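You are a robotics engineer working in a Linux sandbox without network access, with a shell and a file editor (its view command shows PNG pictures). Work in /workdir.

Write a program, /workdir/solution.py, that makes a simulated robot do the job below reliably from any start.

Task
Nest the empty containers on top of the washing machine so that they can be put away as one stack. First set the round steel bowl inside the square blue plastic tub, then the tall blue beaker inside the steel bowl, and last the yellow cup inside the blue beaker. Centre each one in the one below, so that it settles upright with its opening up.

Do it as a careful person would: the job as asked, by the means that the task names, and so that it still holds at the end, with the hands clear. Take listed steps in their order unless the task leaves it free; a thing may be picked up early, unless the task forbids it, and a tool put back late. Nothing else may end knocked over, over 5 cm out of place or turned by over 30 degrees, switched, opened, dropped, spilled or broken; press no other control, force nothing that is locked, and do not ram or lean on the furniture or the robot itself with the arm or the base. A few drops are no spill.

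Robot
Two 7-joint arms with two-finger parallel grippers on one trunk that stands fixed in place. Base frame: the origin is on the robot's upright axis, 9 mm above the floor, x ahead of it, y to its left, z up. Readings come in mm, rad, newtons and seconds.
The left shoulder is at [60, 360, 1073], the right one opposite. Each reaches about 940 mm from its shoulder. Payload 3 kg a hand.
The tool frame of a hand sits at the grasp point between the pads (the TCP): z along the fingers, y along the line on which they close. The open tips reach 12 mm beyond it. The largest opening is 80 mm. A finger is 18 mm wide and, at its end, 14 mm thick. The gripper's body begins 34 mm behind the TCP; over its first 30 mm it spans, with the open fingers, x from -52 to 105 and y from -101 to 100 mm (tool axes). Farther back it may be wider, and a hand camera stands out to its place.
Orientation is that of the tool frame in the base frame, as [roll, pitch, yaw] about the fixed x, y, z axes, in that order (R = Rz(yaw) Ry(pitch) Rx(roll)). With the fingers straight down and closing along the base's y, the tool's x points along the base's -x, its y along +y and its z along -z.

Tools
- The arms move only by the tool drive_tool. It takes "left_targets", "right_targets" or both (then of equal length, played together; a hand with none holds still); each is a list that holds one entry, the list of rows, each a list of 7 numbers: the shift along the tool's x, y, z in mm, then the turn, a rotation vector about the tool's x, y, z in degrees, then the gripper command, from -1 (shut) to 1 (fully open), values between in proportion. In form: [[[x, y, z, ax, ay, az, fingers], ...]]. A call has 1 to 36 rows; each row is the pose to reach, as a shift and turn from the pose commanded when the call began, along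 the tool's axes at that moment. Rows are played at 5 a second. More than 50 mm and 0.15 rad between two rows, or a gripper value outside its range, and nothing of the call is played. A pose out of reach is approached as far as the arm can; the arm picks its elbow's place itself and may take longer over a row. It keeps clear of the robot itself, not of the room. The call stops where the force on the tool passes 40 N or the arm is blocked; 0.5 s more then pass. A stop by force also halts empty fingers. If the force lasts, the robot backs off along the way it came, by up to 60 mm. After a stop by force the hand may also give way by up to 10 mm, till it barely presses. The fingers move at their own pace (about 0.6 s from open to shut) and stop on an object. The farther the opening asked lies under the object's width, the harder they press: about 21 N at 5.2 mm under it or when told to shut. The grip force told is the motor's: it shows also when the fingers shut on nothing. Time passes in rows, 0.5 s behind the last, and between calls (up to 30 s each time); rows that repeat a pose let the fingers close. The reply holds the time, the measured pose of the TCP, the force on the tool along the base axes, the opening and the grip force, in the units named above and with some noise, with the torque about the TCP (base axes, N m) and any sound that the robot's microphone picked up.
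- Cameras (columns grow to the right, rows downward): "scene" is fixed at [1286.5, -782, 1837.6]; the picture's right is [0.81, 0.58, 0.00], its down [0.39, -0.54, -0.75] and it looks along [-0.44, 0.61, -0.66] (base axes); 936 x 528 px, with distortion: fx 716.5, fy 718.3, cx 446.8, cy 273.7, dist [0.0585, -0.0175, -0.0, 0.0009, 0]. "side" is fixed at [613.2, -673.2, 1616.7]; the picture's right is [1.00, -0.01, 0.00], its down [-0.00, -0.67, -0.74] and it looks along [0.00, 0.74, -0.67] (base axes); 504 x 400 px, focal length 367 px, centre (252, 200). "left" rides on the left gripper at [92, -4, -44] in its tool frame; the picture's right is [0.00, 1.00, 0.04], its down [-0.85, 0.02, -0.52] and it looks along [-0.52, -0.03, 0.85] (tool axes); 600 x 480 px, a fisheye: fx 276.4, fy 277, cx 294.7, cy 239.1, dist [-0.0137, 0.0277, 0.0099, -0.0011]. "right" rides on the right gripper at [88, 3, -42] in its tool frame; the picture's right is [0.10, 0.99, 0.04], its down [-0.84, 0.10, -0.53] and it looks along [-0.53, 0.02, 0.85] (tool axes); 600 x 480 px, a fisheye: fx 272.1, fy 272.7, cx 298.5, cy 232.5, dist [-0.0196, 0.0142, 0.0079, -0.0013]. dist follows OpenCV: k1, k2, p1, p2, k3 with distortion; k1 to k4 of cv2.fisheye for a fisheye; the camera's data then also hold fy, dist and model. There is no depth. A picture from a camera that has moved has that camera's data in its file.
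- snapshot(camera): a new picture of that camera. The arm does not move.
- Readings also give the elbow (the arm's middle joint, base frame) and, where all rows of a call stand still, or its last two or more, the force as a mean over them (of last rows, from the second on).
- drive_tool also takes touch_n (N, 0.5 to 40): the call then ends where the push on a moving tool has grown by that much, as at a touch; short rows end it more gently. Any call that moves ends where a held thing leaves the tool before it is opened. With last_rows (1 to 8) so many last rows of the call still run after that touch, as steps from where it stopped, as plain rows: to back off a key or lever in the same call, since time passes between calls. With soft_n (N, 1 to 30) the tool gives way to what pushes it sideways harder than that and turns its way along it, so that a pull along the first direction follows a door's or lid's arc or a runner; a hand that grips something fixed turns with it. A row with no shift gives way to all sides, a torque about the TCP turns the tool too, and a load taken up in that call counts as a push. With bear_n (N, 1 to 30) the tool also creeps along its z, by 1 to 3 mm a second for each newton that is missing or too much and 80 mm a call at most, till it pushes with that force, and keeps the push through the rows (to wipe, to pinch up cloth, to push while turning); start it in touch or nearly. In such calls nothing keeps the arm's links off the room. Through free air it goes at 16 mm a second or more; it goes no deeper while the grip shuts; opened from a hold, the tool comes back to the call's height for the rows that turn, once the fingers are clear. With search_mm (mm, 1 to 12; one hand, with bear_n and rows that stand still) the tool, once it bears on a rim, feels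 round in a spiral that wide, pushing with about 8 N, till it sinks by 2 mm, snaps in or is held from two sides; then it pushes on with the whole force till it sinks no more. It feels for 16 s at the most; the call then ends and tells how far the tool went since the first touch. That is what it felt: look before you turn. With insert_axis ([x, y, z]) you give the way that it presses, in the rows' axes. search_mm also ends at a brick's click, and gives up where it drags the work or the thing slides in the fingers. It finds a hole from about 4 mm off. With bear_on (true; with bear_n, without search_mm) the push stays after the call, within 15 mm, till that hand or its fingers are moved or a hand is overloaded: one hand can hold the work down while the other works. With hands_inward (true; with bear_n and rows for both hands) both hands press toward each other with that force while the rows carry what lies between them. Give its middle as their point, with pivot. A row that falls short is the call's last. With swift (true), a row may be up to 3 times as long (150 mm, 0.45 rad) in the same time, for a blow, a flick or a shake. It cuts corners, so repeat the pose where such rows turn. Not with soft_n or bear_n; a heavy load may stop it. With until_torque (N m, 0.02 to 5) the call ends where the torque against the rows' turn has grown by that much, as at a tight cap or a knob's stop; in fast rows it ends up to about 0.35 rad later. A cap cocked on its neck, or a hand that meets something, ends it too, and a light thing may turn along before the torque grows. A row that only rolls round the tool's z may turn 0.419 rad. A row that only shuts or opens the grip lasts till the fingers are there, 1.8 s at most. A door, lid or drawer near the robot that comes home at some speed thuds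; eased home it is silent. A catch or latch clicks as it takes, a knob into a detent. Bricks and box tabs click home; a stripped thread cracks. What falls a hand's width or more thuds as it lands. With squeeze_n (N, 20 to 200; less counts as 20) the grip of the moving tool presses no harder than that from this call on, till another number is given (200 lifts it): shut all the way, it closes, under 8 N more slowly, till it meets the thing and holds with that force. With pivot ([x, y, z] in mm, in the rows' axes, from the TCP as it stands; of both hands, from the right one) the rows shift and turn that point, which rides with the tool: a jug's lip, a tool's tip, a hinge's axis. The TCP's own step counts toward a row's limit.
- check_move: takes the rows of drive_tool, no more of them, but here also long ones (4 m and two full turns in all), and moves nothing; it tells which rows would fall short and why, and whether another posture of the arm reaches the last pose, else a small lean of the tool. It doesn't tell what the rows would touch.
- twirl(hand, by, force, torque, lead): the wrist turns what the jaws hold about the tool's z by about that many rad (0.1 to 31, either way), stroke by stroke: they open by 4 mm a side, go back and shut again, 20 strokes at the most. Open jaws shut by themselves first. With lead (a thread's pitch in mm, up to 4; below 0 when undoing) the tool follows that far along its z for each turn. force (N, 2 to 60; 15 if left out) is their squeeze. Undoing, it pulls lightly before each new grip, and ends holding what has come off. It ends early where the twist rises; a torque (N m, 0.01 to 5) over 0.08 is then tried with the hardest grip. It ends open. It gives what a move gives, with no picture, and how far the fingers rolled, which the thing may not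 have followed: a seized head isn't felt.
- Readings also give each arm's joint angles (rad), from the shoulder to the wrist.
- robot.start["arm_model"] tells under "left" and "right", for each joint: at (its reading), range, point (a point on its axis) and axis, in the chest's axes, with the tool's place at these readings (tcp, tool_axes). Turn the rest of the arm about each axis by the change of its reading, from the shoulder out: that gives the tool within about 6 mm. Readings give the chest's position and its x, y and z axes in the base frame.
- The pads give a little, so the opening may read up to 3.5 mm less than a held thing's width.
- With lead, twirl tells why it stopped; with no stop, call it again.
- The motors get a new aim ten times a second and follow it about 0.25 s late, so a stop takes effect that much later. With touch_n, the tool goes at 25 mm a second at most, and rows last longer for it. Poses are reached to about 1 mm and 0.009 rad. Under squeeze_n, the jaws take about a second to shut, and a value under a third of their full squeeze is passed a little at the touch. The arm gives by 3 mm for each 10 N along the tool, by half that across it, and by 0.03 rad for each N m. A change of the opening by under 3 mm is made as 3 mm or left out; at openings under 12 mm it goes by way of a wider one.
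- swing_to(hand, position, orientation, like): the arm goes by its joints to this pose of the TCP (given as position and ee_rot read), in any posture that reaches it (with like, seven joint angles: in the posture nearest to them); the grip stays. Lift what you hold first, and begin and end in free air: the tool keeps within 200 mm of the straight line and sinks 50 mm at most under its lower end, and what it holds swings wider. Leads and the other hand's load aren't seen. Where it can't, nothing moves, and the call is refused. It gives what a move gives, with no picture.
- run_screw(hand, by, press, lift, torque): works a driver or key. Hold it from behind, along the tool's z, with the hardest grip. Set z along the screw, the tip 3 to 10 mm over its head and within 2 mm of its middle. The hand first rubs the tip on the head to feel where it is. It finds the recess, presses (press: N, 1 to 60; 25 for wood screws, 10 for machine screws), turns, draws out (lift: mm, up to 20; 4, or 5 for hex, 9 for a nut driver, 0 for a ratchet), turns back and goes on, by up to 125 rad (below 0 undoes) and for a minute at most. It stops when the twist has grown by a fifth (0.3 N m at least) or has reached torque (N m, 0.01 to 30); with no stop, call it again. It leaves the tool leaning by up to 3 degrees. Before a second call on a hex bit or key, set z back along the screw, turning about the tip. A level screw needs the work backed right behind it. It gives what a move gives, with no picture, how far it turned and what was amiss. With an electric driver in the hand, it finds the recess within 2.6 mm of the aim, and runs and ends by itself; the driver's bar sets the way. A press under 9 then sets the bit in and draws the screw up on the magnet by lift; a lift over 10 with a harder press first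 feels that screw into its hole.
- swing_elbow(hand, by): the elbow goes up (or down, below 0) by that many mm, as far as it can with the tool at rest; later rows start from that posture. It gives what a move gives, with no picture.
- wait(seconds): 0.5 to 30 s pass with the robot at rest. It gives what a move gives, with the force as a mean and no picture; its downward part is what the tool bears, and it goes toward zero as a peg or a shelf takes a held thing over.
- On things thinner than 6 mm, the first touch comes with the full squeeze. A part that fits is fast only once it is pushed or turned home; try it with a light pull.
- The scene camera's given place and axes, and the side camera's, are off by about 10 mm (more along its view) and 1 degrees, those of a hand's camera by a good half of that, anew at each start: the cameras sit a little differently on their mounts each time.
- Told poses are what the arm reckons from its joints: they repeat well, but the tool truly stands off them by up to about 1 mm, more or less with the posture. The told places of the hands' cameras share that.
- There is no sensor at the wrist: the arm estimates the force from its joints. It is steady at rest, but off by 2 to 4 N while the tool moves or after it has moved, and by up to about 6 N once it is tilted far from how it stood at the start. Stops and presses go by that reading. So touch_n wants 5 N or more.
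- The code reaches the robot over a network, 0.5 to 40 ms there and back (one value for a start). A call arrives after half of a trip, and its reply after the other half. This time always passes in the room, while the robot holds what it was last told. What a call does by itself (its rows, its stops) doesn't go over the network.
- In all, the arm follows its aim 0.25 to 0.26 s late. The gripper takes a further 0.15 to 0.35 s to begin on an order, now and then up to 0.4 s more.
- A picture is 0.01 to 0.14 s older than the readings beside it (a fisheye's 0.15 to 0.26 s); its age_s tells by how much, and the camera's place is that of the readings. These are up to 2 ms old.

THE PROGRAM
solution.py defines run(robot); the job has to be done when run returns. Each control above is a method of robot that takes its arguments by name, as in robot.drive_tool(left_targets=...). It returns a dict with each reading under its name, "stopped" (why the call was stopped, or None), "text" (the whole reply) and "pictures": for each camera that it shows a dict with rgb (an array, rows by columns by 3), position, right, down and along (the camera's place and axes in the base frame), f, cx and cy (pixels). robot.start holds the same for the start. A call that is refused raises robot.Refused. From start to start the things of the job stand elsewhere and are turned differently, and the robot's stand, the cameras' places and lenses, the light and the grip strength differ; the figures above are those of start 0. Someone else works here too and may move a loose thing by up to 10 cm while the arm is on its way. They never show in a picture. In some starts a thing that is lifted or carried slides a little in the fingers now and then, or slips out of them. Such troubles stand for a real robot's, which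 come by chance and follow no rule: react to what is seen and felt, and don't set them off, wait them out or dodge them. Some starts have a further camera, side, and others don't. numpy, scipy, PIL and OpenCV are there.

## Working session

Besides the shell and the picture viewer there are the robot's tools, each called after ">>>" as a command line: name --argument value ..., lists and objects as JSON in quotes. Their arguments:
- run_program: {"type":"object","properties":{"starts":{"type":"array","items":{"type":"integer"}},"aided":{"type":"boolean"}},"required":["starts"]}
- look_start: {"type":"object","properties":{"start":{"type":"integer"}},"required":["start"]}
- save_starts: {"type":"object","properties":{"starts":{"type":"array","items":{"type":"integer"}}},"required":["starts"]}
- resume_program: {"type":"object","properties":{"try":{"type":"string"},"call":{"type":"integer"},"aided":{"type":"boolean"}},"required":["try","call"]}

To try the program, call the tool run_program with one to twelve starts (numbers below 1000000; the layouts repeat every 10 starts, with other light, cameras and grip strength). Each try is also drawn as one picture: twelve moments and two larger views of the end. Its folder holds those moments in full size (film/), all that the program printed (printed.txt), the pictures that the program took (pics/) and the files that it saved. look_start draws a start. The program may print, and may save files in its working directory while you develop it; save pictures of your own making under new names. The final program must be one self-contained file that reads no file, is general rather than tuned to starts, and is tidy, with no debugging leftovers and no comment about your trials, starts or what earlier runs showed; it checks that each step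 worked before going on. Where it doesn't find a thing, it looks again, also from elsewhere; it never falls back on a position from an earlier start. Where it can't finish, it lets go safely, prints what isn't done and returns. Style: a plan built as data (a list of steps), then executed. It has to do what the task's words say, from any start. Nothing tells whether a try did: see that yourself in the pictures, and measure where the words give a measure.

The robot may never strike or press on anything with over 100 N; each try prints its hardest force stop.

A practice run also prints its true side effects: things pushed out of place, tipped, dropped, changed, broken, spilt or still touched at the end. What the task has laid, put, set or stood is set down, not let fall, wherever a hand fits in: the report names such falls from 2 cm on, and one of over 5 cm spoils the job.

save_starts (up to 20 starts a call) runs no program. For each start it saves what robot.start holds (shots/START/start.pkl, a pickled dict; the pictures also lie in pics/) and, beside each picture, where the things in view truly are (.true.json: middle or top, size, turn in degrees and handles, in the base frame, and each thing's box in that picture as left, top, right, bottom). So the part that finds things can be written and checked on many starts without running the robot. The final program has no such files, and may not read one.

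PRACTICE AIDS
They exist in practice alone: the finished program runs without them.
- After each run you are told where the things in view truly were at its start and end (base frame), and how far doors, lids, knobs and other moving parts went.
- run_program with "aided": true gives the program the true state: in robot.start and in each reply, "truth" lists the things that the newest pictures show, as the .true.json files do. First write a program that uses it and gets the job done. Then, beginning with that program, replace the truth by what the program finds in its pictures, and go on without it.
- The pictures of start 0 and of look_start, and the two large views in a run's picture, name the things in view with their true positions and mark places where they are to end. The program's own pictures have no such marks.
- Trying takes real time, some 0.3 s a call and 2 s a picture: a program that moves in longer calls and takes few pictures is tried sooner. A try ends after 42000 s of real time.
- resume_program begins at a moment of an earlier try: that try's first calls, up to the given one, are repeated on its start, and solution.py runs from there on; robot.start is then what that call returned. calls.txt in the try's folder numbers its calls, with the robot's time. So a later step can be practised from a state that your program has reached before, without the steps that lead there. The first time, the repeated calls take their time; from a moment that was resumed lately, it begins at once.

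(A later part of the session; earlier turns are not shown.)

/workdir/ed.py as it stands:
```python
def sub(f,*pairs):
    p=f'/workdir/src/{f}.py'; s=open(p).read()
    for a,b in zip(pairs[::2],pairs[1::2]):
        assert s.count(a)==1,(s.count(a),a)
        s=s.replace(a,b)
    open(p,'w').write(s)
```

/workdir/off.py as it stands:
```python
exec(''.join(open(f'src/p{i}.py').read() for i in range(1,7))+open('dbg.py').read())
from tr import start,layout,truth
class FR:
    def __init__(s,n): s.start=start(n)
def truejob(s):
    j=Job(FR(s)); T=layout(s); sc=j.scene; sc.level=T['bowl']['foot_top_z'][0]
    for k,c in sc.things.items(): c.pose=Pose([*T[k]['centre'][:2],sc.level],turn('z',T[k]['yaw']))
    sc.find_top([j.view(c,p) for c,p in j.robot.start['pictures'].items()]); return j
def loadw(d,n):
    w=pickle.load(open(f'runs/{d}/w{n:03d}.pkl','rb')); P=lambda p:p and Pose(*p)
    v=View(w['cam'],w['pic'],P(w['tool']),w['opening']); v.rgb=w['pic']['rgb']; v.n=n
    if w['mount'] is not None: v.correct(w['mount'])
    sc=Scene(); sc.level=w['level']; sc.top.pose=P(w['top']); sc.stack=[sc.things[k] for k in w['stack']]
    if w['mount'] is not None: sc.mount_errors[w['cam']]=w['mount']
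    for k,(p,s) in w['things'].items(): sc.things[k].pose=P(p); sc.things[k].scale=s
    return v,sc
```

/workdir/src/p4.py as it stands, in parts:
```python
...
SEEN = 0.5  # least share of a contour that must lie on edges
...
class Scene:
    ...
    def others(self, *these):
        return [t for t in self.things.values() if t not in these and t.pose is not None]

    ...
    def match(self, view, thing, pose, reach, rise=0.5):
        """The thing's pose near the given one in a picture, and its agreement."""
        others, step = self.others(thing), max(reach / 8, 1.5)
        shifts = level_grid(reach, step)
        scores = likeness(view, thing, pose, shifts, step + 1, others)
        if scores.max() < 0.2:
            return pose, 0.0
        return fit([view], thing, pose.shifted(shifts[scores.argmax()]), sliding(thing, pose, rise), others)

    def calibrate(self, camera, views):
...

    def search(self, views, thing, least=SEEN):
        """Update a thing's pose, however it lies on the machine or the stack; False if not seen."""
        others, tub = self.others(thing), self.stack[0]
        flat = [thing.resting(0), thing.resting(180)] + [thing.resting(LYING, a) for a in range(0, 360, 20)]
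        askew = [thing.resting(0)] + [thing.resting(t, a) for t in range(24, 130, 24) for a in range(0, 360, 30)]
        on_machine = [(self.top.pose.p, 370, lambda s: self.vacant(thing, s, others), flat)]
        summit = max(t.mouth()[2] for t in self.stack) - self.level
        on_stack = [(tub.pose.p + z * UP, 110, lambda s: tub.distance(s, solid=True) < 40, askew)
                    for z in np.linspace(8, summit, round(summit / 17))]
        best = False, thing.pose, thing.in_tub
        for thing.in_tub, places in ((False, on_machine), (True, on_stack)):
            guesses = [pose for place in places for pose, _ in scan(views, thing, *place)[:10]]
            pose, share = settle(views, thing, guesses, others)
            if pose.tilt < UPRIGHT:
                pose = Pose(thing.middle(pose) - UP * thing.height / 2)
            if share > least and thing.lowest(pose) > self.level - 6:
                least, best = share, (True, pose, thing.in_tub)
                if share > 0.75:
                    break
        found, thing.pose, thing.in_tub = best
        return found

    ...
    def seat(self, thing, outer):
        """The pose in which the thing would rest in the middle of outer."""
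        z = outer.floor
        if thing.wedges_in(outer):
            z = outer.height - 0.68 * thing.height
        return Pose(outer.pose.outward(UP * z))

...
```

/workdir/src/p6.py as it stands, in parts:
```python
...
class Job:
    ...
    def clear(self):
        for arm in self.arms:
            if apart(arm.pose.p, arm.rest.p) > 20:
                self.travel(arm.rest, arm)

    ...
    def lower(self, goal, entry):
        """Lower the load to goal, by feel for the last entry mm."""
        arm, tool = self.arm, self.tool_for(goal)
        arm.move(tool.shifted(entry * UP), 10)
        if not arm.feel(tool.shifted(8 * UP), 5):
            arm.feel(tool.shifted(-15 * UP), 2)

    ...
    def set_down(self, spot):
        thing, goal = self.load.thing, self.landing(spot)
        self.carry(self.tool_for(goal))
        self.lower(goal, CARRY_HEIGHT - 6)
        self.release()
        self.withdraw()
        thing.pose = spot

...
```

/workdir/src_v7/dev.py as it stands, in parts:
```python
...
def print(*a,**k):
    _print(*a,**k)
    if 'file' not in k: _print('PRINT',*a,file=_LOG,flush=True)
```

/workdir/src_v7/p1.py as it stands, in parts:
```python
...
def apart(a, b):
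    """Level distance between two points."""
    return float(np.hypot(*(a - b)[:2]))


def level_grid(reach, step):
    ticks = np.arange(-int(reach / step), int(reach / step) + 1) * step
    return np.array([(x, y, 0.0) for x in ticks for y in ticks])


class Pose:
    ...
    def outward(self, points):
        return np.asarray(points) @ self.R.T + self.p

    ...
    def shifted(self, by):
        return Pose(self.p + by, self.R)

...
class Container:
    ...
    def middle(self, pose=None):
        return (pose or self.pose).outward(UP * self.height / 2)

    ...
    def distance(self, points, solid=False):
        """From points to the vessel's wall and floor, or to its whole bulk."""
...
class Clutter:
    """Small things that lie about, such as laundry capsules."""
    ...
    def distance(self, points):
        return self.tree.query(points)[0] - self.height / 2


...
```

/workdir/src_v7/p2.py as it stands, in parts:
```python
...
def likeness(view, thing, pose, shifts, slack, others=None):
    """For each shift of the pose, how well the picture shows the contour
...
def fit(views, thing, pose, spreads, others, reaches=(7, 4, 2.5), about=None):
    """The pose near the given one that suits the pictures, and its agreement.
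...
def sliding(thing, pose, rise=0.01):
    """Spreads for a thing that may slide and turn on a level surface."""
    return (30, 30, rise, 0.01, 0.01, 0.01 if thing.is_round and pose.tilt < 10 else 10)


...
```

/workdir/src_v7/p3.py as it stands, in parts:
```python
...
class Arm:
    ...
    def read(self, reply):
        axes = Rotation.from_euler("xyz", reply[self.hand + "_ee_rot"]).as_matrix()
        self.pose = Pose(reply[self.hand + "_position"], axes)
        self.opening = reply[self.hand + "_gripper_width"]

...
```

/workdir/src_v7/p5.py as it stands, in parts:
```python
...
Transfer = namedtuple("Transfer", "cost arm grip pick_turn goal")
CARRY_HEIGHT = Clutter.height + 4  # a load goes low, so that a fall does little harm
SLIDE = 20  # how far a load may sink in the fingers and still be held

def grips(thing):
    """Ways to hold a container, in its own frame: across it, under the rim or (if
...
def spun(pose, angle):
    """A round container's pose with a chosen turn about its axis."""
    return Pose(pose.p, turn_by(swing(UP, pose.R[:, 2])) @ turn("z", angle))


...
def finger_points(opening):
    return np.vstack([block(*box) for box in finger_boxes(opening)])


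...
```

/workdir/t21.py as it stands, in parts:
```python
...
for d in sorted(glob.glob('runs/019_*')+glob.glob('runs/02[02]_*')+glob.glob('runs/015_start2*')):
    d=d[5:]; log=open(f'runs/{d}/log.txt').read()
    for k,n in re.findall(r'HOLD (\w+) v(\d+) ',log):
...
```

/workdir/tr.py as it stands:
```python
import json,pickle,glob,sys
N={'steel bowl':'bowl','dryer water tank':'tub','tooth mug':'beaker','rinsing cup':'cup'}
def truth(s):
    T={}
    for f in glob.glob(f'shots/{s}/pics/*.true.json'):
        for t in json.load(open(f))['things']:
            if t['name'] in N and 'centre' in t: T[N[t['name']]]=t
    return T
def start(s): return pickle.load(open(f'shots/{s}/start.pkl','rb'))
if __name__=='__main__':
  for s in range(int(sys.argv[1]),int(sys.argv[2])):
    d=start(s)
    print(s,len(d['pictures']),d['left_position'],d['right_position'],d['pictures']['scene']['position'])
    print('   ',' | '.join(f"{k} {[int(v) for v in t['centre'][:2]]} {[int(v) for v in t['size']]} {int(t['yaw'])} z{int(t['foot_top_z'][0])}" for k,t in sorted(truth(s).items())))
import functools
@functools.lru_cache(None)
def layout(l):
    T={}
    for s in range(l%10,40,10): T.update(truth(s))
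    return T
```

>>> run_program --starts '[30,35,34,28,33]'

```text
start 30: the program ran to its end; ended at 994 s after 201 calls; force stops 0; side effects: tooth mug tipped; soda bowl was dropped, not set down; picture: runs/024_start30/film.png
truly, at the start (base frame, mm): steel bowl middle [857.0, -237.0, 869.0], turned -107.0 degrees; dryer cup top [749.0, -41.0, 845.0], turned 99.0 degrees; tooth mug middle [831.0, 354.0, 889.0], turned 77.0 degrees; soda bowl top [857.0, -237.0, 845.0], turned -107.0 degrees; rinsing cup middle [532.0, 26.0, 879.0], turned -62.0 degrees; tooth mug top [831.0, 354.0, 846.0], turned 77.0 degrees; toothpaste tube middle [689.0, 565.0, 1352.0], turned -48.0 degrees; serum pump bottle middle [644.0, 610.0, 1315.0], turned -51.0 degrees; serum pump bottle pump middle [642.0, 608.0, 1381.0], slid to -0.0 (shut 0.0, open 12.0); lip balm jar middle [598.0, 664.0, 1289.0], turned -53.0 degrees; lip balm jar lid middle [598.0, 664.0, 1299.0], turned -53.0 degrees; dryer water tank middle [749.0, -41.0, 876.0], turned 99.0 degrees; washing machine programme dial middle [608.0, -164.0, 753.0], turned to -0.0 degrees (shut 0.0, open 240.0)
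truly, at the end (base frame, mm): steel bowl middle [751.0, -60.0, 873.0], turned -74.0 degrees; dryer cup top [752.0, -56.0, 845.0], turned 97.0 degrees; tooth mug middle [993.0, 269.0, 870.0], turned 158.0 degrees; soda bowl top [751.0, -60.0, 849.0], turned -74.0 degrees; rinsing cup middle [532.0, 26.0, 879.0], turned -62.0 degrees; tooth mug top [1008.0, 309.0, 868.0], turned 158.0 degrees; lip balm jar middle [598.0, 664.0, 1289.0], turned -53.0 degrees; lip balm jar lid middle [598.0, 664.0, 1299.0], turned -53.0 degrees; serum pump bottle middle [644.0, 610.0, 1315.0], turned -51.0 degrees; toothpaste tube middle [689.0, 565.0, 1352.0], turned -48.0 degrees; serum pump bottle pump middle [642.0, 608.0, 1381.0], slid to -0.0 (shut 0.0, open 12.0); basin tap lever middle [632.0, 676.0, 984.0], turned to -0.0 degrees (shut 0.0, open 22.0); right shower door middle [245.0, 864.0, 1168.0], turned to 26.6 degrees (shut 0.0, open 36.0)
truly, parts that move: serum pump bottle pump slides from 0 (shut) to 12 (open) mm: -0 at the start, -0 to -0 on the way, -0 at the end; washing machine programme dial turns from 0 (shut) to 240 (open) degrees: -0 at the start, -0 to -0 on the way, -0 at the end; basin tap lever turns from 0 (shut) to 22 (open) degrees: -0 at the start, -0 to -0 on the way, -0 at the end; right shower door turns from 0 (shut) to 36 (open) degrees: 26.6 at the start, 26.6 to 26.6 on the way, 26.6 at the end; sensor soap dispenser power button slides from 0 (shut) to 3 (open) mm: -0 at the start, -0 to -0 on the way, -0 at the end; washing machine detergent drawer slides from 0 (shut) to 240 (open) mm: 0 at the start, 0 to 0 on the way, 0 at the end; washing machine start button slides from 0 (shut) to 3 (open) mm: -0 at the start, -0 to -0 on the way, -0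 at the end; washer water valve turns from -90 (shut) to 0 (open) degrees: 0 at the start, 0 to 0 on the way, 0 at the end
Giving up: the beaker would not settle in the bowl. Not done

start 35: the program ran to its end; ended at 360 s after 87 calls; force stops 0; side effects: soda bowl was dropped, not set down; picture: runs/024_start35/film.png
truly, at the start (base frame, mm): steel bowl middle [765.0, -159.0, 871.0], turned 30.0 degrees; dryer cup top [856.0, 134.0, 847.0], turned 12.0 degrees; tooth mug middle [686.0, 82.0, 890.0], turned -112.0 degrees; soda bowl top [765.0, -159.0, 847.0], turned 30.0 degrees; rinsing cup middle [568.0, 4.0, 880.0], turned 24.0 degrees; tooth mug top [686.0, 82.0, 848.0], turned -112.0 degrees; washing machine programme dial middle [598.0, -132.0, 755.0], turned to -0.0 degrees (shut 0.0, open 240.0)
truly, at the end (base frame, mm): steel bowl middle [859.0, 126.0, 875.0], turned 124.0 degrees; dryer cup top [857.0, 129.0, 847.0], turned 11.0 degrees; tooth mug middle [859.0, 124.0, 898.0], turned -104.0 degrees; soda bowl top [859.0, 126.0, 851.0], turned 124.0 degrees; rinsing cup middle [568.0, 4.0, 880.0], turned 24.0 degrees; tooth mug top [859.0, 124.0, 856.0], turned -104.0 degrees; serum pump bottle middle [646.0, 642.0, 1317.0], turned -52.0 degrees; lip balm jar lid middle [600.0, 696.0, 1301.0], turned -53.0 degrees; toothpaste tube middle [689.0, 596.0, 1354.0], turned -49.0 degrees; serum pump bottle pump middle [643.0, 640.0, 1382.0], slid to -0.0 (shut 0.0, open 12.0); basin tap lever middle [635.0, 708.0, 986.0], turned to -0.0 degrees (shut 0.0, open 22.0); cough syrup bottle middle [494.0, 823.0, 1325.0], turned -30.0 degrees
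truly, parts that move: washing machine programme dial turns from 0 (shut) to 240 (open) degrees: -0 at the start, -0 to -0 on the way, -0 at the end; washing machine detergent drawer slides from 0 (shut) to 240 (open) mm: 0 at the start, 0 to 0 on the way, 0 at the end; washer water valve turns from -90 (shut) to 0 (open) degrees: 0 at the start, 0 to 0 on the way, 0 at the end; washing machine start button slides from 0 (shut) to 3 (open) mm: -0 at the start, -0 to -0 on the way, -0 at the end; sensor soap dispenser power button slides from 0 (shut) to 3 (open) mm: -0 at the start, -0 to -0 on the way, -0 at the end; serum pump bottle pump slides from 0 (shut) to 12 (open) mm: -0 at the start, -0 to -0 on the way, -0 at the end; basin tap lever turns from 0 (shut) to 22 (open) degrees: -0 at the start, -0 to -0 on the way, -0 at the end
Giving up: the beaker or the tub is not on the machine any m

start 34: the program ran to its end; ended at 314 s after 131 calls; force stops 0; side effects: none; picture: runs/024_start34/film.png
truly, at the start (base frame, mm): steel bowl middle [578.0, 414.0, 874.0], turned 102.0 degrees; dryer cup top [557.0, 638.0, 850.0], turned -16.0 degrees; tooth mug middle [472.0, 846.0, 893.0], turned 173.0 degrees; soda bowl top [578.0, 414.0, 850.0], turned 102.0 degrees; rinsing cup middle [373.0, 487.0, 883.0], turned 20.0 degrees; tooth mug top [472.0, 846.0, 851.0], turned 173.0 degrees; dryer water tank middle [557.0, 638.0, 881.0], turned -16.0 degrees
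truly, at the end (base frame, mm): steel bowl middle [563.0, 646.0, 878.0], turned 154.0 degrees; dryer cup top [563.0, 647.0, 850.0], turned -18.0 degrees; tooth mug middle [563.0, 647.0, 901.0], turned 149.0 degrees; soda bowl top [563.0, 646.0, 854.0], turned 154.0 degrees; rinsing cup middle [563.0, 647.0, 926.0], turned 39.0 degrees; tooth mug top [563.0, 647.0, 859.0], turned 149.0 degrees; dryer water tank middle [563.0, 647.0, 881.0], turned -18.0 degrees; washing machine plug middle [479.0, 984.0, 1056.0], turned -7.0 degrees; toothpaste tube middle [67.0, 916.0, 1357.0], turned -5.0 degrees; laundry capsule middle [557.0, 836.0, 855.0], turned 56.0 degrees
truly, parts that move: sensor soap dispenser power button slides from 0 (shut) to 3 (open) mm: -0 at the start, -0 to -0 on the way, -0 at the end; washer water valve turns from -90 (shut) to 0 (open) degrees: 0 at the start, 0 to 0 on the way, 0 at the end; washing machine programme dial turns from 0 (shut) to 240 (open) degrees: -0 at the start, -0 to -0 on the way, -0 at the end; washing machine detergent drawer slides from 0 (shut) to 240 (open) mm: 0 at the start, 0 to 0 on the way, 0 at the end; washing machine start button slides from 0 (shut) to 3 (open) mm: -0 at the start, -0 to -0 on the way, -0 at the end

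start 28: the program ran to its end; ended at 389 s after 112 calls; force stops 0; side effects: soda bowl was dropped, not set down; picture: runs/024_start28/film.png
truly, at the start (base frame, mm): steel bowl middle [852.0, -101.0, 875.0], turned -118.0 degrees; dryer cup top [663.0, 111.0, 851.0], turned -42.0 degrees; tooth mug middle [599.0, 267.0, 895.0], turned 100.0 degrees; soda bowl top [852.0, -101.0, 851.0], turned -118.0 degrees; rinsing cup middle [485.0, 180.0, 885.0], turned -153.0 degrees; tooth mug top [599.0, 267.0, 852.0], turned 100.0 degrees; toothpaste tube middle [609.0, 662.0, 1358.0], turned -43.0 degrees; serum pump bottle middle [561.0, 703.0, 1321.0], turned -46.0 degrees; serum pump bottle pump middle [559.0, 700.0, 1387.0], slid to -0.0 (shut 0.0, open 12.0); lip balm jar lid middle [510.0, 752.0, 1305.0], turned -47.0 degrees; dryer water tank middle [663.0, 111.0, 882.0], turned -42.0 degrees; washing machine programme dial middle [597.0, -72.0, 759.0], turned to -0.0 degrees (shut 0.0, open 240.0)
truly, at the end (base frame, mm): steel bowl middle [669.0, 102.0, 879.0], turned -30.0 degrees; dryer cup top [670.0, 107.0, 851.0], turned -45.0 degrees; tooth mug middle [670.0, 102.0, 903.0], turned 89.0 degrees; soda bowl top [669.0, 102.0, 855.0], turned -30.0 degrees; rinsing cup middle [485.0, 180.0, 885.0], turned -153.0 degrees; tooth mug top [670.0, 102.0, 860.0], turned 89.0 degrees; serum pump bottle middle [561.0, 703.0, 1321.0], turned -46.0 degrees; lip balm jar lid middle [510.0, 752.0, 1305.0], turned -47.0 degrees; toothpaste tube middle [609.0, 662.0, 1358.0], turned -43.0 degrees; serum pump bottle pump middle [559.0, 700.0, 1387.0], slid to -0.0 (shut 0.0, open 12.0); basin tap lever middle [543.0, 767.0, 990.0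], turned to -0.0 degrees (shut 0.0, open 22.0); cough syrup bottle middle [391.0, 866.0, 1329.0], turned -24.0 degrees; basin plug middle [593.0, 709.0, 858.0], turned -6.0 degrees
truly, parts that move: serum pump bottle pump slides from 0 (shut) to 12 (open) mm: -0 at the start, -0 to -0 on the way, -0 at the end; washing machine programme dial turns from 0 (shut) to 240 (open) degrees: -0 at the start, -0 to -0 on the way, -0 at the end; basin tap lever turns from 0 (shut) to 22 (open) degrees: -0 at the start, -0 to -0 on the way, -0 at the end; washing machine detergent drawer slides from 0 (shut) to 240 (open) mm: 0 at the start, 0 to 0 on the way, 0 at the end; sensor soap dispenser power button slides from 0 (shut) to 3 (open) mm: -0 at the start, -0 to -0 on the way, -0 at the end; washing machine start button slides from 0 (shut) to 3 (open) mm: -0 at the start, -0 to -0 on the way, -0 at the end; washer water valve turns from -90 (shut) to 0 (open) degrees: 0 at the start, 0 to 0 on the way, 0 at the end
Giving up: the beaker or the tub is not on the machine any m

start 33: the program ran to its end; ended at 573 s after 170 calls; force stops 0; side effects: none; picture: runs/024_start33/film.png
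truly, at the start (base frame, mm): steel bowl middle [869.0, -105.0, 884.0], turned 2.0 degrees; dryer cup top [717.0, 89.0, 860.0], turned 156.0 degrees; tooth mug middle [832.0, 328.0, 904.0], turned -124.0 degrees; soda bowl top [869.0, -105.0, 860.0], turned 2.0 degrees; rinsing cup middle [548.0, 274.0, 894.0], turned -145.0 degrees; tooth mug top [832.0, 328.0, 861.0], turned -124.0 degrees; toothpaste tube middle [590.0, 647.0, 1367.0], turned -43.0 degrees; dryer water tank middle [717.0, 89.0, 891.0], turned 156.0 degrees; washing machine programme dial middle [577.0, -87.0, 768.0], turned to -0.0 degrees (shut 0.0, open 240.0); sensor soap dispenser power button middle [1044.0, -151.0, 1060.0], slid to -0.0 (shut 0.0, open 3.0)
truly, at the end (base frame, mm): steel bowl middle [718.0, 74.0, 888.0], turned 65.0 degrees; dryer cup top [715.0, 74.0, 860.0], turned 154.0 degrees; tooth mug middle [715.0, 78.0, 912.0], turned -145.0 degrees; soda bowl top [718.0, 74.0, 864.0], turned 65.0 degrees; rinsing cup middle [715.0, 78.0, 936.0], turned -148.0 degrees; tooth mug top [715.0, 78.0, 869.0], turned -145.0 degrees; toothpaste tube middle [590.0, 647.0, 1367.0], turned -43.0 degrees; basin tap lever middle [523.0, 752.0, 1000.0], turned to -0.0 degrees (shut 0.0, open 22.0); basin plug middle [607.0, 676.0, 867.0], turned -9.0 degrees; cleaning cloth middle [428.0, 840.0, 869.0], its own corners [[332.0, 785.0, 830.0], [361.0, 861.0, 857.0], [545.0, 862.0, 869.0], [423.0, 796.0, 882.0]], 23% lying open
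truly, parts that move: washing machine programme dial turns from 0 (shut) to 240 (open) degrees: -0 at the start, -0 to -0 on the way, -0 at the end; sensor soap dispenser power button slides from 0 (shut) to 3 (open) mm: -0 at the start, -0 to -0 on the way, -0 at the end; basin tap lever turns from 0 (shut) to 22 (open) degrees: -0 at the start, -0 to -0 on the way, -0 at the end; washing machine detergent drawer slides from 0 (shut) to 240 (open) mm: 0 at the start, 0 to 0 on the way, 0 at the end; washing machine start button slides from 0 (shut) to 3 (open) mm: -0 at the start, -0 to -0 on the way, -0 at the end; washer water valve turns from -90 (shut) to 0 (open) degrees: 0 at the start, 0 to 0 on the way, 0 at the end
```

```bash
cd /workdir && for d in runs/024_*; do echo $d; grep "PRINT\|choose_way\|sunken (., (v[0-9]*, v" $d/log.txt | sed -n '/DROP/,$p' | grep -v "cup" | cut -c1-125; done
```

```text
runs/024_start28
PRINT DROP bowl [672.  101.2  83.6]
PRINT bowl: test
PRINT FOUND bowl [658.8  99.3  31.7] 0 0 tubgap -32
   choose_way (., bowl) -> (14.19, left, grip[0.0, -0.27, -0.96], 280, P[671.   99.9 851.4] tilt 0.0) 0.9s
   choose_way (., bowl) -> (14.73, left, grip[0.0, -0.27, -0.96], 350, P[669.  102.4 852.1] tilt 0.0) 0.7s
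   sunken (., (v26, v27), bowl) -> (P[668.7 103.2 853.4] tilt 0.0, 0.73) 0.4s
   choose_way (., beaker) -> (0.27, left, grip[0.0, 0.0, -1.0], 350, P[668.7 103.2 857.4] tilt 0.0) 1.8s
PRINT DROP beaker [669.2 103.5  82.4]
PRINT beaker: test
runs/024_start30
PRINT DROP bowl [757.1 -52.5  83.4]
PRINT bowl: test
PRINT FOUND bowl [750.6 -59.3  31.9] 0 0 tubgap -32
   choose_way (., bowl) -> None 29.4s
PRINT bowl: no hand could take it
PRINT FOUND bowl [750.9 -59.6  32.2] 0 0 tubgap -32
   choose_way (., beaker) -> (2.40, left, grip[0.37, 0.0, -0.93], 2, P[750.9 -59.6 850.2] tilt 0.0) 0.8s
   choose_way (., beaker) -> (1.85, left, grip[0.37, 0.0, -0.93], 14, P[750.8 -59.5 849.6] tilt 0.0) 0.8s
PRINT beaker: stopped in row 5 (left hand): the held thing left the tool; the commanded pose is now the measured one
PRINT FOUND beaker [994.7 269.5  27.7] 88 -110 tubgap 295
   choose_way (., beaker) -> None 35.5s
PRINT beaker: no hand could take it
PRINT FOUND beaker [994.  269.1  28.6] 87 -110 tubgap 295
   choose_way (., beaker) -> None 34.8s
PRINT beaker: no hand could take it
PRINT FOUND beaker [994.7 269.4  27.8] 88 -110 tubgap 295
   choose_way (., beaker) -> None 33.1s
PRINT beaker: no hand could take it
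PRINT FOUND beaker [994.4 269.4  28.3] 87 -110 tubgap 295
   choose_way (., beaker) -> None 33.8s
PRINT beaker: no hand could take it
PRINT FOUND beaker [994.3 269.5  28.4] 88 -110 tubgap 295
   choose_way (., beaker) -> None 34.1s
PRINT beaker: no hand could take it
PRINT FOUND beaker [994.2 269.3  28.4] 87 -110 tubgap 295
   choose_way (., beaker) -> None 33.9s
PRINT beaker: no hand could take it
PRINT FOUND beaker [994.  269.3  28.6] 87 -110 tubgap 295
   choose_way (., beaker) -> None 34.0s
PRINT beaker: no hand could take it
PRINT FOUND beaker [993.9 269.4  28.8] 88 -110 tubgap 295
   choose_way (., beaker) -> None 33.2s
PRINT beaker: no hand could take it
PRINT FOUND beaker [994.8 269.4  27.5] 87 -110 tubgap 295
   choose_way (., beaker) -> None 31.3s
PRINT beaker: no hand could take it
PRINT FOUND beaker [994.1 269.3  28.4] 87 -110 tubgap 295
   choose_way (., beaker) -> None 31.4s
PRINT beaker: no hand could take it
PRINT FOUND beaker [994.6 269.   27. ] 87 -110 tubgap 295
   choose_way (., beaker) -> None 34.6s
PRINT beaker: no hand could take it
PRINT FOUND beaker [994.8 269.4  28. ] 88 -110 tubgap 295
   choose_way (., beaker) -> None 35.0s
PRINT beaker: no hand could take it
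PRINT FOUND beaker [995.  269.1  27.6] 87 -110 tubgap 295
   choose_way (., beaker) -> None 34.3s
PRINT beaker: no hand could take it
PRINT FOUND beaker [994.7 269.2  28.6] 88 -110 tubgap 295
   choose_way (., beaker) -> None 34.6s
PRINT beaker: no hand could take it
PRINT FOUND beaker [994.6 269.4  27.9] 87 -110 tubgap 295
   choose_way (., beaker) -> None 36.0s
PRINT beaker: no hand could take it
PRINT FOUND beaker [994.1 269.3  28.9] 88 -110 tubgap 295
runs/024_start33
PRINT DROP bowl [724.7  77.6  84.2]
PRINT bowl: test
PRINT FOUND bowl [723.3  83.4  33.3] 0 0 tubgap -33
   choose_way (., bowl) -> (11.88, left, grip[0.0, 0.27, -0.96], 296, P[715.1  73.6 861. ] tilt 0.0) 1.3s
   choose_way (., bowl) -> (11.54, left, grip[0.0, 0.27, -0.96], 296, P[716.3  72.3 858.7] tilt 0.0) 1.0s
   sunken (., (v26, v27), bowl) -> (P[717.4  73.9 860.3] tilt 0.0, 0.72) 0.3s
   choose_way (., beaker) -> (0.81, left, grip[0.14, 0.0, -0.99], -2, P[717.4  73.9 864.3] tilt 0.0) 0.9s
PRINT DROP beaker [717.5  74.4  81.4]
PRINT beaker: test
PRINT FOUND beaker [715.1  76.8  54.7] 0 0 tubgap -15
   choose_way (., beaker) -> (1.28, left, grip[0.0, 0.0, -1.0], 306, P[717.2  73.6 864.3] tilt 0.0) 1.4s
PRINT beaker: it is not where it was
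PRINT FOUND beaker [715.2  77.   54.5] 0 0 tubgap -15
runs/024_start34
PRINT DROP bowl [565.  627.5  83.9]
PRINT bowl: test
PRINT FOUND bowl [549.7 625.2  33.9] 0 0 tubgap -34
   choose_way (., bowl) -> (11.01, left, grip[0.0, -0.27, -0.96], 10, P[563.  640.  849.8] tilt 0.0) 0.8s
   sunken (., (v21, v22), bowl) -> (P[562.2 645.7 850. ] tilt 0.0, 0.71) 0.3s
   choose_way (., beaker) -> (0.25, left, grip[0.0, 0.0, -1.0], 56, P[562.2 645.7 854. ] tilt 0.0) 1.2s
PRINT DROP beaker [563.4 645.7  81.4]
PRINT beaker: test
PRINT FOUND beaker [561.1 640.5  55.9] 0 0 tubgap -13
   choose_way (., beaker) -> (0.75, left, grip[0.0, 0.0, -1.0], 78, P[562.2 646.  854. ] tilt 0.0) 1.2s
   sunken (., (v34, v35), beaker) -> (P[562.  646.6 854.3] tilt 0.0, 0.92) 0.4s
runs/024_start35
PRINT DROP bowl [848.3 122.5  85. ]
PRINT bowl: test
PRINT FOUND bowl [858.8 126.2  31.6] 0 0 tubgap -32
   choose_way (., bowl) -> None 22.8s
PRINT bowl: no hand could take it
PRINT FOUND bowl [859.1 126.4  31.2] 0 0 tubgap -31
   choose_way (., beaker) -> (2.75, left, grip[0.37, 0.0, -0.93], 336, P[859.1 126.4 849.9] tilt 0.0) 1.3s
PRINT DROP beaker [859.5 125.4  81.9]
PRINT beaker: test
```

```bash
cd /workdir && export OMP_NUM_THREADS=1 OPENBLAS_NUM_THREADS=1; grep -B12 -m1 -A3 "PRINT beaker: stopped" runs/024_start30/log.txt | grep -v " fit \| scan " | cut -c1-200; echo; sed -n '/FOUND bowl/,/sunken/p' runs/024_start28/log.txt | grep "^t" | tail -9 | cut -c1-130; for s in 28 35 33 34; do sed -n '/PRINT beaker: test/,$p' runs/024_start$s/log.txt | grep VIEW | head -9 | tr '\n' ' '; echo; done; cat > t22.py <<'EOF'
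exec(open('off.py').read())
import sys,re
np.set_printoptions(precision=2,suppress=True,linewidth=200)
for s in (28,35,33,34):
    d=f'024_start{s}'; log=open(f'runs/{d}/log.txt').read(); n=int(re.search(r'VIEW (\d+)',log[log.index('PRINT beaker: test'):]).group(1))
    vs=[loadw(d,n+i)[0] for i in range(3)]; sc=loadw(d,n+2)[1]; t=sc.things['beaker']; any(map(sc.follow_stack,vs)); o=sc.others(t)
    for t.in_tub in (True,False):
        p,sh=fit(vs,t,sc.seat(t,sc.things['bowl']),(15,)*6,o,(10,7,4,2.5))
        print(s,n,t.in_tub,p.p,round(p.tilt,1),round(sh,2),np.array([likeness(v,t,p,np.zeros((1,3)),3,o)[0] for v in vs]),np.array([likeness(v,t,p,np.zeros((1,3)),8,None)[0] for v in vs]))
EOF
python3 t22.py
```

```text
t230.3 left n12 {'touch_n': 6} at [828.8 354.9 922.6] tw 14 lean 22 w 79.9 F [-1.8 -0.5  0.5] 
VIEW 28 left
t232.2 left n2  at [828.9 354.9 922.7] tw 14 lean 22 w 63.6 F [-1.5 -0.1  0.4] 
   stopovers () -> (P[735.7  84.4 922.7] tilt 158.2) 0.0s
   route () -> (P[828.9 354.9 947.3] tilt 158.2, P[735.7  84.4 947.3] tilt 158.2) 0.0s
t233.6 left n4  at [828.6 354.9 947.4] tw 14 lean 22 w 63.6 F [-1.9  0.5  0.2] 
VIEW 29 left
HOLD beaker v29 [-0.2  1.2  0.8] [-0.  -0.1  0. ]
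   route () -> (P[828.6 354.9 947.9] tilt 158.2, P[735.7  84.4 947.9] tilt 158.2) 0.0s
t235.1 left n21  at [809.  298.1 948. ] tw 19 lean 22 w 16.1 F [0.9 1.2 1.5] stopped in row 5 (left hand): the held thing left the tool; the commanded pose is now the measured one
PRINT beaker: stopped in row 5 (left hand): the held thing left the tool; the commanded pose is now the measured one
t236.0 left n2  at [809.  298.  948.1] tw 19 lean 22 w 0.0 F [0.8 1.2 0.9] 
t237.6 left n5  at [ 809.   298.3 1016.2] tw 19 lean 22 w 0.0 F [-0.4  0.8  0.5] 
t239.1 left n2  at [ 809.   298.3 1016.1] tw 19 lean 22 w 79.7 F [-0.3  0.7  0.6] 

t196.5 left n11 {'touch_n': 6} at [670.8 157.4 903.7] tw 8 lean 16 w 18.2 F [-2.7  0.2 -0.9] 
t197.9 left n2  at [670.9 157.4 903.9] tw 9 lean 16 w 5.3 F [-2.6 -0.2 -0.3] 
t199.6 left n6  at [679.  159.7 913.7] tw 8 lean 16 w 5.3 F [-2.6 -0.8 -0.5] 
t201.6 left n14 {'touch_n': 6} at [679.9 160.  903.6] tw 8 lean 16 w 5.3 F [-1.7 -1.2  0.7] stopped in row 7 (left hand): the forc
t202.9 left n2  at [679.5 158.8 903.3] tw 8 lean 16 w 18.2 F [-3.3 -0.4 -0.9] 
t204.6 left n6  at [680.5 166.6 927.4] tw 7 lean 16 w 18.5 F [-2.2 -0.9 -1.1] 
t206.1 left n5  at [680.  165.8 987.4] tw 8 lean 16 w 18.5 F [-2.9 -0.6 -0.1] 
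t207.5 left n4  at [ 680.   166.1 1017.8] tw 7 lean 16 w 18.5 F [-2.1 -0.9  0. ] 
t211.8 left n19  at [ 670.3  101.6 1022.9] tw -62 lean 0 w 18.5 F [-2.   0.4  0.8] 
VIEW 34 left VIEW 35 left VIEW 36 left VIEW 37 left VIEW 38 left VIEW 39 left VIEW 40 left VIEW 41 left VIEW 42 left 
VIEW 26 left VIEW 27 left VIEW 28 left VIEW 29 left VIEW 30 left VIEW 31 left VIEW 32 left VIEW 33 left VIEW 34 left 
VIEW 33 left VIEW 34 left VIEW 35 left VIEW 36 left VIEW 37 left VIEW 38 left VIEW 39 left VIEW 40 left VIEW 41 left 
VIEW 28 left VIEW 29 left VIEW 30 left VIEW 31 left VIEW 32 left VIEW 33 left VIEW 34 left VIEW 35 left VIEW 36 left 
28 34 True [670.72 101.24 856.03] 0.2 0.96 [0.57 0.3  0.22] [ 0.02 -0.14 -0.09]
28 34 False [674.45 104.71 856.1 ] 3.3 0.75 [ 0.13  0.03 -0.05] [ 0.19  0.02 -0.07]
35 26 True [859.17 124.35 850.49] 0.4 0.95 [0.12 0.18 0.12] [-0.05  0.01 -0.13]
35 26 False [859.17 124.25 850.58] 0.3 0.44 [ 0.05  0.26 -0.09] [ 0.18  0.33 -0.06]
33 33 True [715.32  77.05 862.67] 0.2 0.75 [0.64 0.37 0.3 ] [ 0.2  -0.05 -0.06]
33 33 False [725.04  71.08 863.22] 6.9 0.54 [0.24 0.24 0.05] [ 0.15  0.14 -0.02]
34 28 True [561.02 640.74 853.85] 0.4 0.97 [0.57 0.41 0.36] [0.21 0.07 0.04]
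34 28 False [564.32 646.55 853.52] 4.2 0.71 [ 0.33  0.18 -0.1 ] [ 0.26  0.09 -0.11]
```

```bash
cd /workdir && cat > t23.py <<'EOF'
import re,glob,sys,numpy as np
for f in sorted(glob.glob(sys.argv[1] if len(sys.argv)>1 else 'runs/0*/log.txt')):
    L=open(f).read().split('\n'); lv=0; prev=None
    for i,l in enumerate(L):
        m=re.match(r'CAL \w+ True \[.*?\] \[.*?\] ([\d.]+)',l)
        if m: lv=float(m.group(1))
        m=re.match(r't[\d.]+ \w+ n(\d+) .*?at \[([^\]]*)\] tw \S+ lean (\d+) w ([\d.]+)',l)
        if not m: continue
        p=np.array(m.group(2).split(),float)
        if 'left the tool' in l:
            nxt=[x for x in L[i:] if re.match(r'\s+fit \(\(v\d+, v\d+, v\d+\), (bowl|beaker|cup)',x)][:10]
            best=max(nxt,key=lambda x:float(x.split(', ')[-1].split(')')[0]),default='')
            print(f[5:-8],L[i+1][6:12],'z',round(p[2]-lv),'lean',m.group(3),'moved',(p-prev).round(),'at',p[:2].round(),'w',m.group(4),'->',best.split('->')[-1][:40])
        prev=p
EOF
python3 t23.py
```

```text
010_start16 bowl:  z 158 lean 16 moved [  0.   1. 108.] at [818. -86.] w 0.0 -> 
010_start16 cup: s z 174 lean 8 moved [ -0.   0. 110.] at [590.  23.] w 29.6 -> 
010_start21 beaker z 145 lean 0 moved [ 0.  0. 65.] at [772. 326.] w 12.9 -> 
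010_start8 beaker z 162 lean 22 moved [-0.  0. 80.] at [600. 266.] w 24.8 -> 
014_start16  left  z 164 lean 3 moved [ 44. 107.  -1.] at [712.  29.] w 0.0 ->  (P[767.1  -8.6 877.5] tilt 89.1, 0.93) 
015_start16 bowl:  z 152 lean 16 moved [  1.  -1. 101.] at [758. -49.] w 0.0 ->  (P[774.6 -54.3 849.1] tilt 1.3, 0.71) 0
015_start24 cup: s z 88 lean 0 moved [57.  2. -0.] at [412. 545.] w 49.0 ->  (P[559.6 639.3 854.8] tilt 0.0, 0.84) 0
016_start9 beaker z 149 lean 8 moved [ 0. -0. 68.] at [796. 193.] w 0.0 ->  (P[896.1 208.5 887. ] tilt 87.8, 0.90) 
017_start9 beaker z 148 lean 0 moved [ 0. -1. 69.] at [768. 255.] w 16.9 ->  (P[767.4 258.  859.3] tilt 0.3, 0.85) 0
017_start9 cup: s z 116 lean 0 moved [-0.  0. 54.] at [755.  85.] w 8.1 ->  (P[756.4  88.4 859.5] tilt 0.4, 0.90) 0
017_start9 cup: s z 119 lean 0 moved [ 0.  0. 56.] at [755.  88.] w 48.2 ->  (P[757.2  88.6 859.2] tilt 0.5, 0.88) 0
019_start30 cup: s z 92 lean 8 moved [ 0. -0. 29.] at [532.  26.] w 35.5 ->  (P[533.3  24.2 842.1] tilt 0.3, 0.93) 0
020_start31 beaker z 112 lean 55 moved [-0. -0. 79.] at [743. 385.] w 36.7 ->  (P[741.6 296.1 882.6] tilt 87.8, 0.89) 
024_start30 beaker z 107 lean 22 moved [-20. -57.   1.] at [809. 298.] w 16.1 ->  (P[1010.9  314.2  867. ] tilt 87.6, 0.8
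```

```bash
cd /workdir && export OMP_NUM_THREADS=1 OPENBLAS_NUM_THREADS=1; python3 - <<'EOF'
from ed import sub
sub('p4','''        if scores.max() < 0.2:
            return pose, 0.0
        return fit([view], thing, pose.shifted(shifts[scores.argmax()]), sliding(thing, pose, rise), others)
''','''        seeds = [pose.shifted(shifts[scores.argmax()])] if scores.max() >= 0.2 else []
        if thing.in_tub:  # its mirror image in the steel may hide its outline
            seeds.append(pose)
        return max((fit([view], thing, seed, sliding(thing, pose, rise), others) for seed in seeds),
                   key=merit, default=(pose, 0.0))
''','''    def search(self, views, thing, least=SEEN):
        """Update a thing's pose, however it lies on the machine or the stack; False if not seen."""
''','''    def search_seat(self, views, thing):
        """Update a thing's pose if it stands upright on top of the stack; else False."""
        seat = self.seat(thing, [t for t in self.stack if t is not thing][-1])
        was_in_tub, thing.in_tub = thing.in_tub, True
        pose, share = max((fit(views, thing, seat.shifted(shift), sliding(thing, seat, 1), self.others(thing))
                           for shift in level_grid(16, 8)), key=merit)
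        found = share > 0.68 and abs(pose.p[2] - seat.p[2]) < 15
        thing.pose, thing.in_tub = (pose, True) if found else (thing.pose, was_in_tub)
        return found

    def search(self, views, thing, least=SEEN):
        """Update a thing's pose, however it lies on the machine or the stack; False if not seen."""
        if self.search_seat(views, thing):
            return True
''')
sub('p5','''CARRY_HEIGHT = Clutter.height + 4  # a load goes low, so that a fall does little harm
''','''CARRY_HEIGHT = 36  # low, so that a fall does little harm, yet a fallen load is clear of the fingers
''')
sub('p6','self.lower(goal, CARRY_HEIGHT - 6)','self.lower(goal, 20)')
EOF
cat > t24.py <<'EOF'
exec(open('off.py').read())
import sys,re
np.set_printoptions(precision=0,suppress=True,linewidth=200)
_f=fit; B=[]
def fit(*a,**k):
    r=_f(*a,**k); B.append(r[1]); return r
for d in sys.argv[1:]:
    d=d[5:]; L=open(f'runs/{d}/log.txt').read().split('\n'); last=None
    for i,l in enumerate(L):
        if l.startswith('VIEW'): n=int(l.split()[1])
        m=re.match(r'PRINT FOUND (\w+) \[([^\]]*)\] (\d+)',l)
        if not m: continue
        p=np.array(m.group(2).split(),float)
        if last is not None and np.linalg.norm(p-last)<4: continue
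        last=p; vs=[loadw(d,n-j)[0] for j in (2,1,0)]; sc=loadw(d,n)[1]; t=sc.things[m.group(1)]
        for q in sc.stack[1:]: q.in_tub=True
        any(map(sc.follow_stack,vs)); B.clear(); r=sc.search_seat(vs,t)
        truly=int(m.group(3))<6 and apart(p,sc.stack[-1].pose.p)<25
        print(t.name,truly,r,round(max(B),2),round(apart(t.middle(),p)) if r else '',d,n,flush=True)
EOF
(python3 t24.py runs/016_* runs/017_* > o1.txt 2>&1 & python3 t24.py runs/018_* runs/020_* runs/024_* > o2.txt 2>&1; wait); cat o1.txt o2.txt | sort | awk '{k=$1" seated="$2" found="$3; a[k]=a[k]" "$4; if($3=="True") a[k]=a[k]"("$5")"} END{for(k in a) print k":"a[k]}' | sort
python3 - <<'EOF'
exec(open('off.py').read())
j=truejob(0); sc=j.scene; b=sc.things['bowl']; tub=sc.things['tub']; b.pose=sc.seat(b,tub); b.in_tub=True
for g in list(grips(b))[:4]:
    print(round(g.take.tilt),[round(max(tub.distance((spun(b.pose,a)@g.take@g.pose).outward(finger_points(o))).min() for a in range(0,360,2)),1) for o in (18,14,12,5)])
EOF
```

```text
beaker seated=False found=False: 0.21 0.23 0.23 0.24 0.24 0.24 0.25 0.25 0.26 0.27 0.27 0.27 0.27 0.28 0.28 0.28 0.29 0.29 0.3 0.31 0.31 0.31 0.33
beaker seated=True found=True: 0.85(0) 0.96(0) 0.97(0)
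bowl seated=False found=False: 0.11 0.17 0.19 0.21 0.24 0.36
bowl seated=True found=True: 0.68(2) 0.7(1) 0.73(1) 0.75(1) 0.78(0) 0.8(1) 0.82(0) 0.82(0) 0.84(2) 0.85(0) 0.86(1) 0.89(0)
cup seated=False found=False: 0.31 0.32 0.34 0.35 0.35 0.35 0.38 0.4 0.4 0.42 0.42 0.45 0.46 0.47 0.47 0.48 0.49 0.5 0.5
0 [np.float64(0.1), np.float64(1.4), np.float64(2.0), np.float64(4.3)]
0 [np.float64(0.0), np.float64(1.1), np.float64(1.7), np.float64(3.8)]
0 [np.float64(0.0), np.float64(1.1), np.float64(1.7), np.float64(3.8)]
10 [np.float64(0.0), np.float64(0.0), np.float64(0.0), np.float64(1.3)]
```

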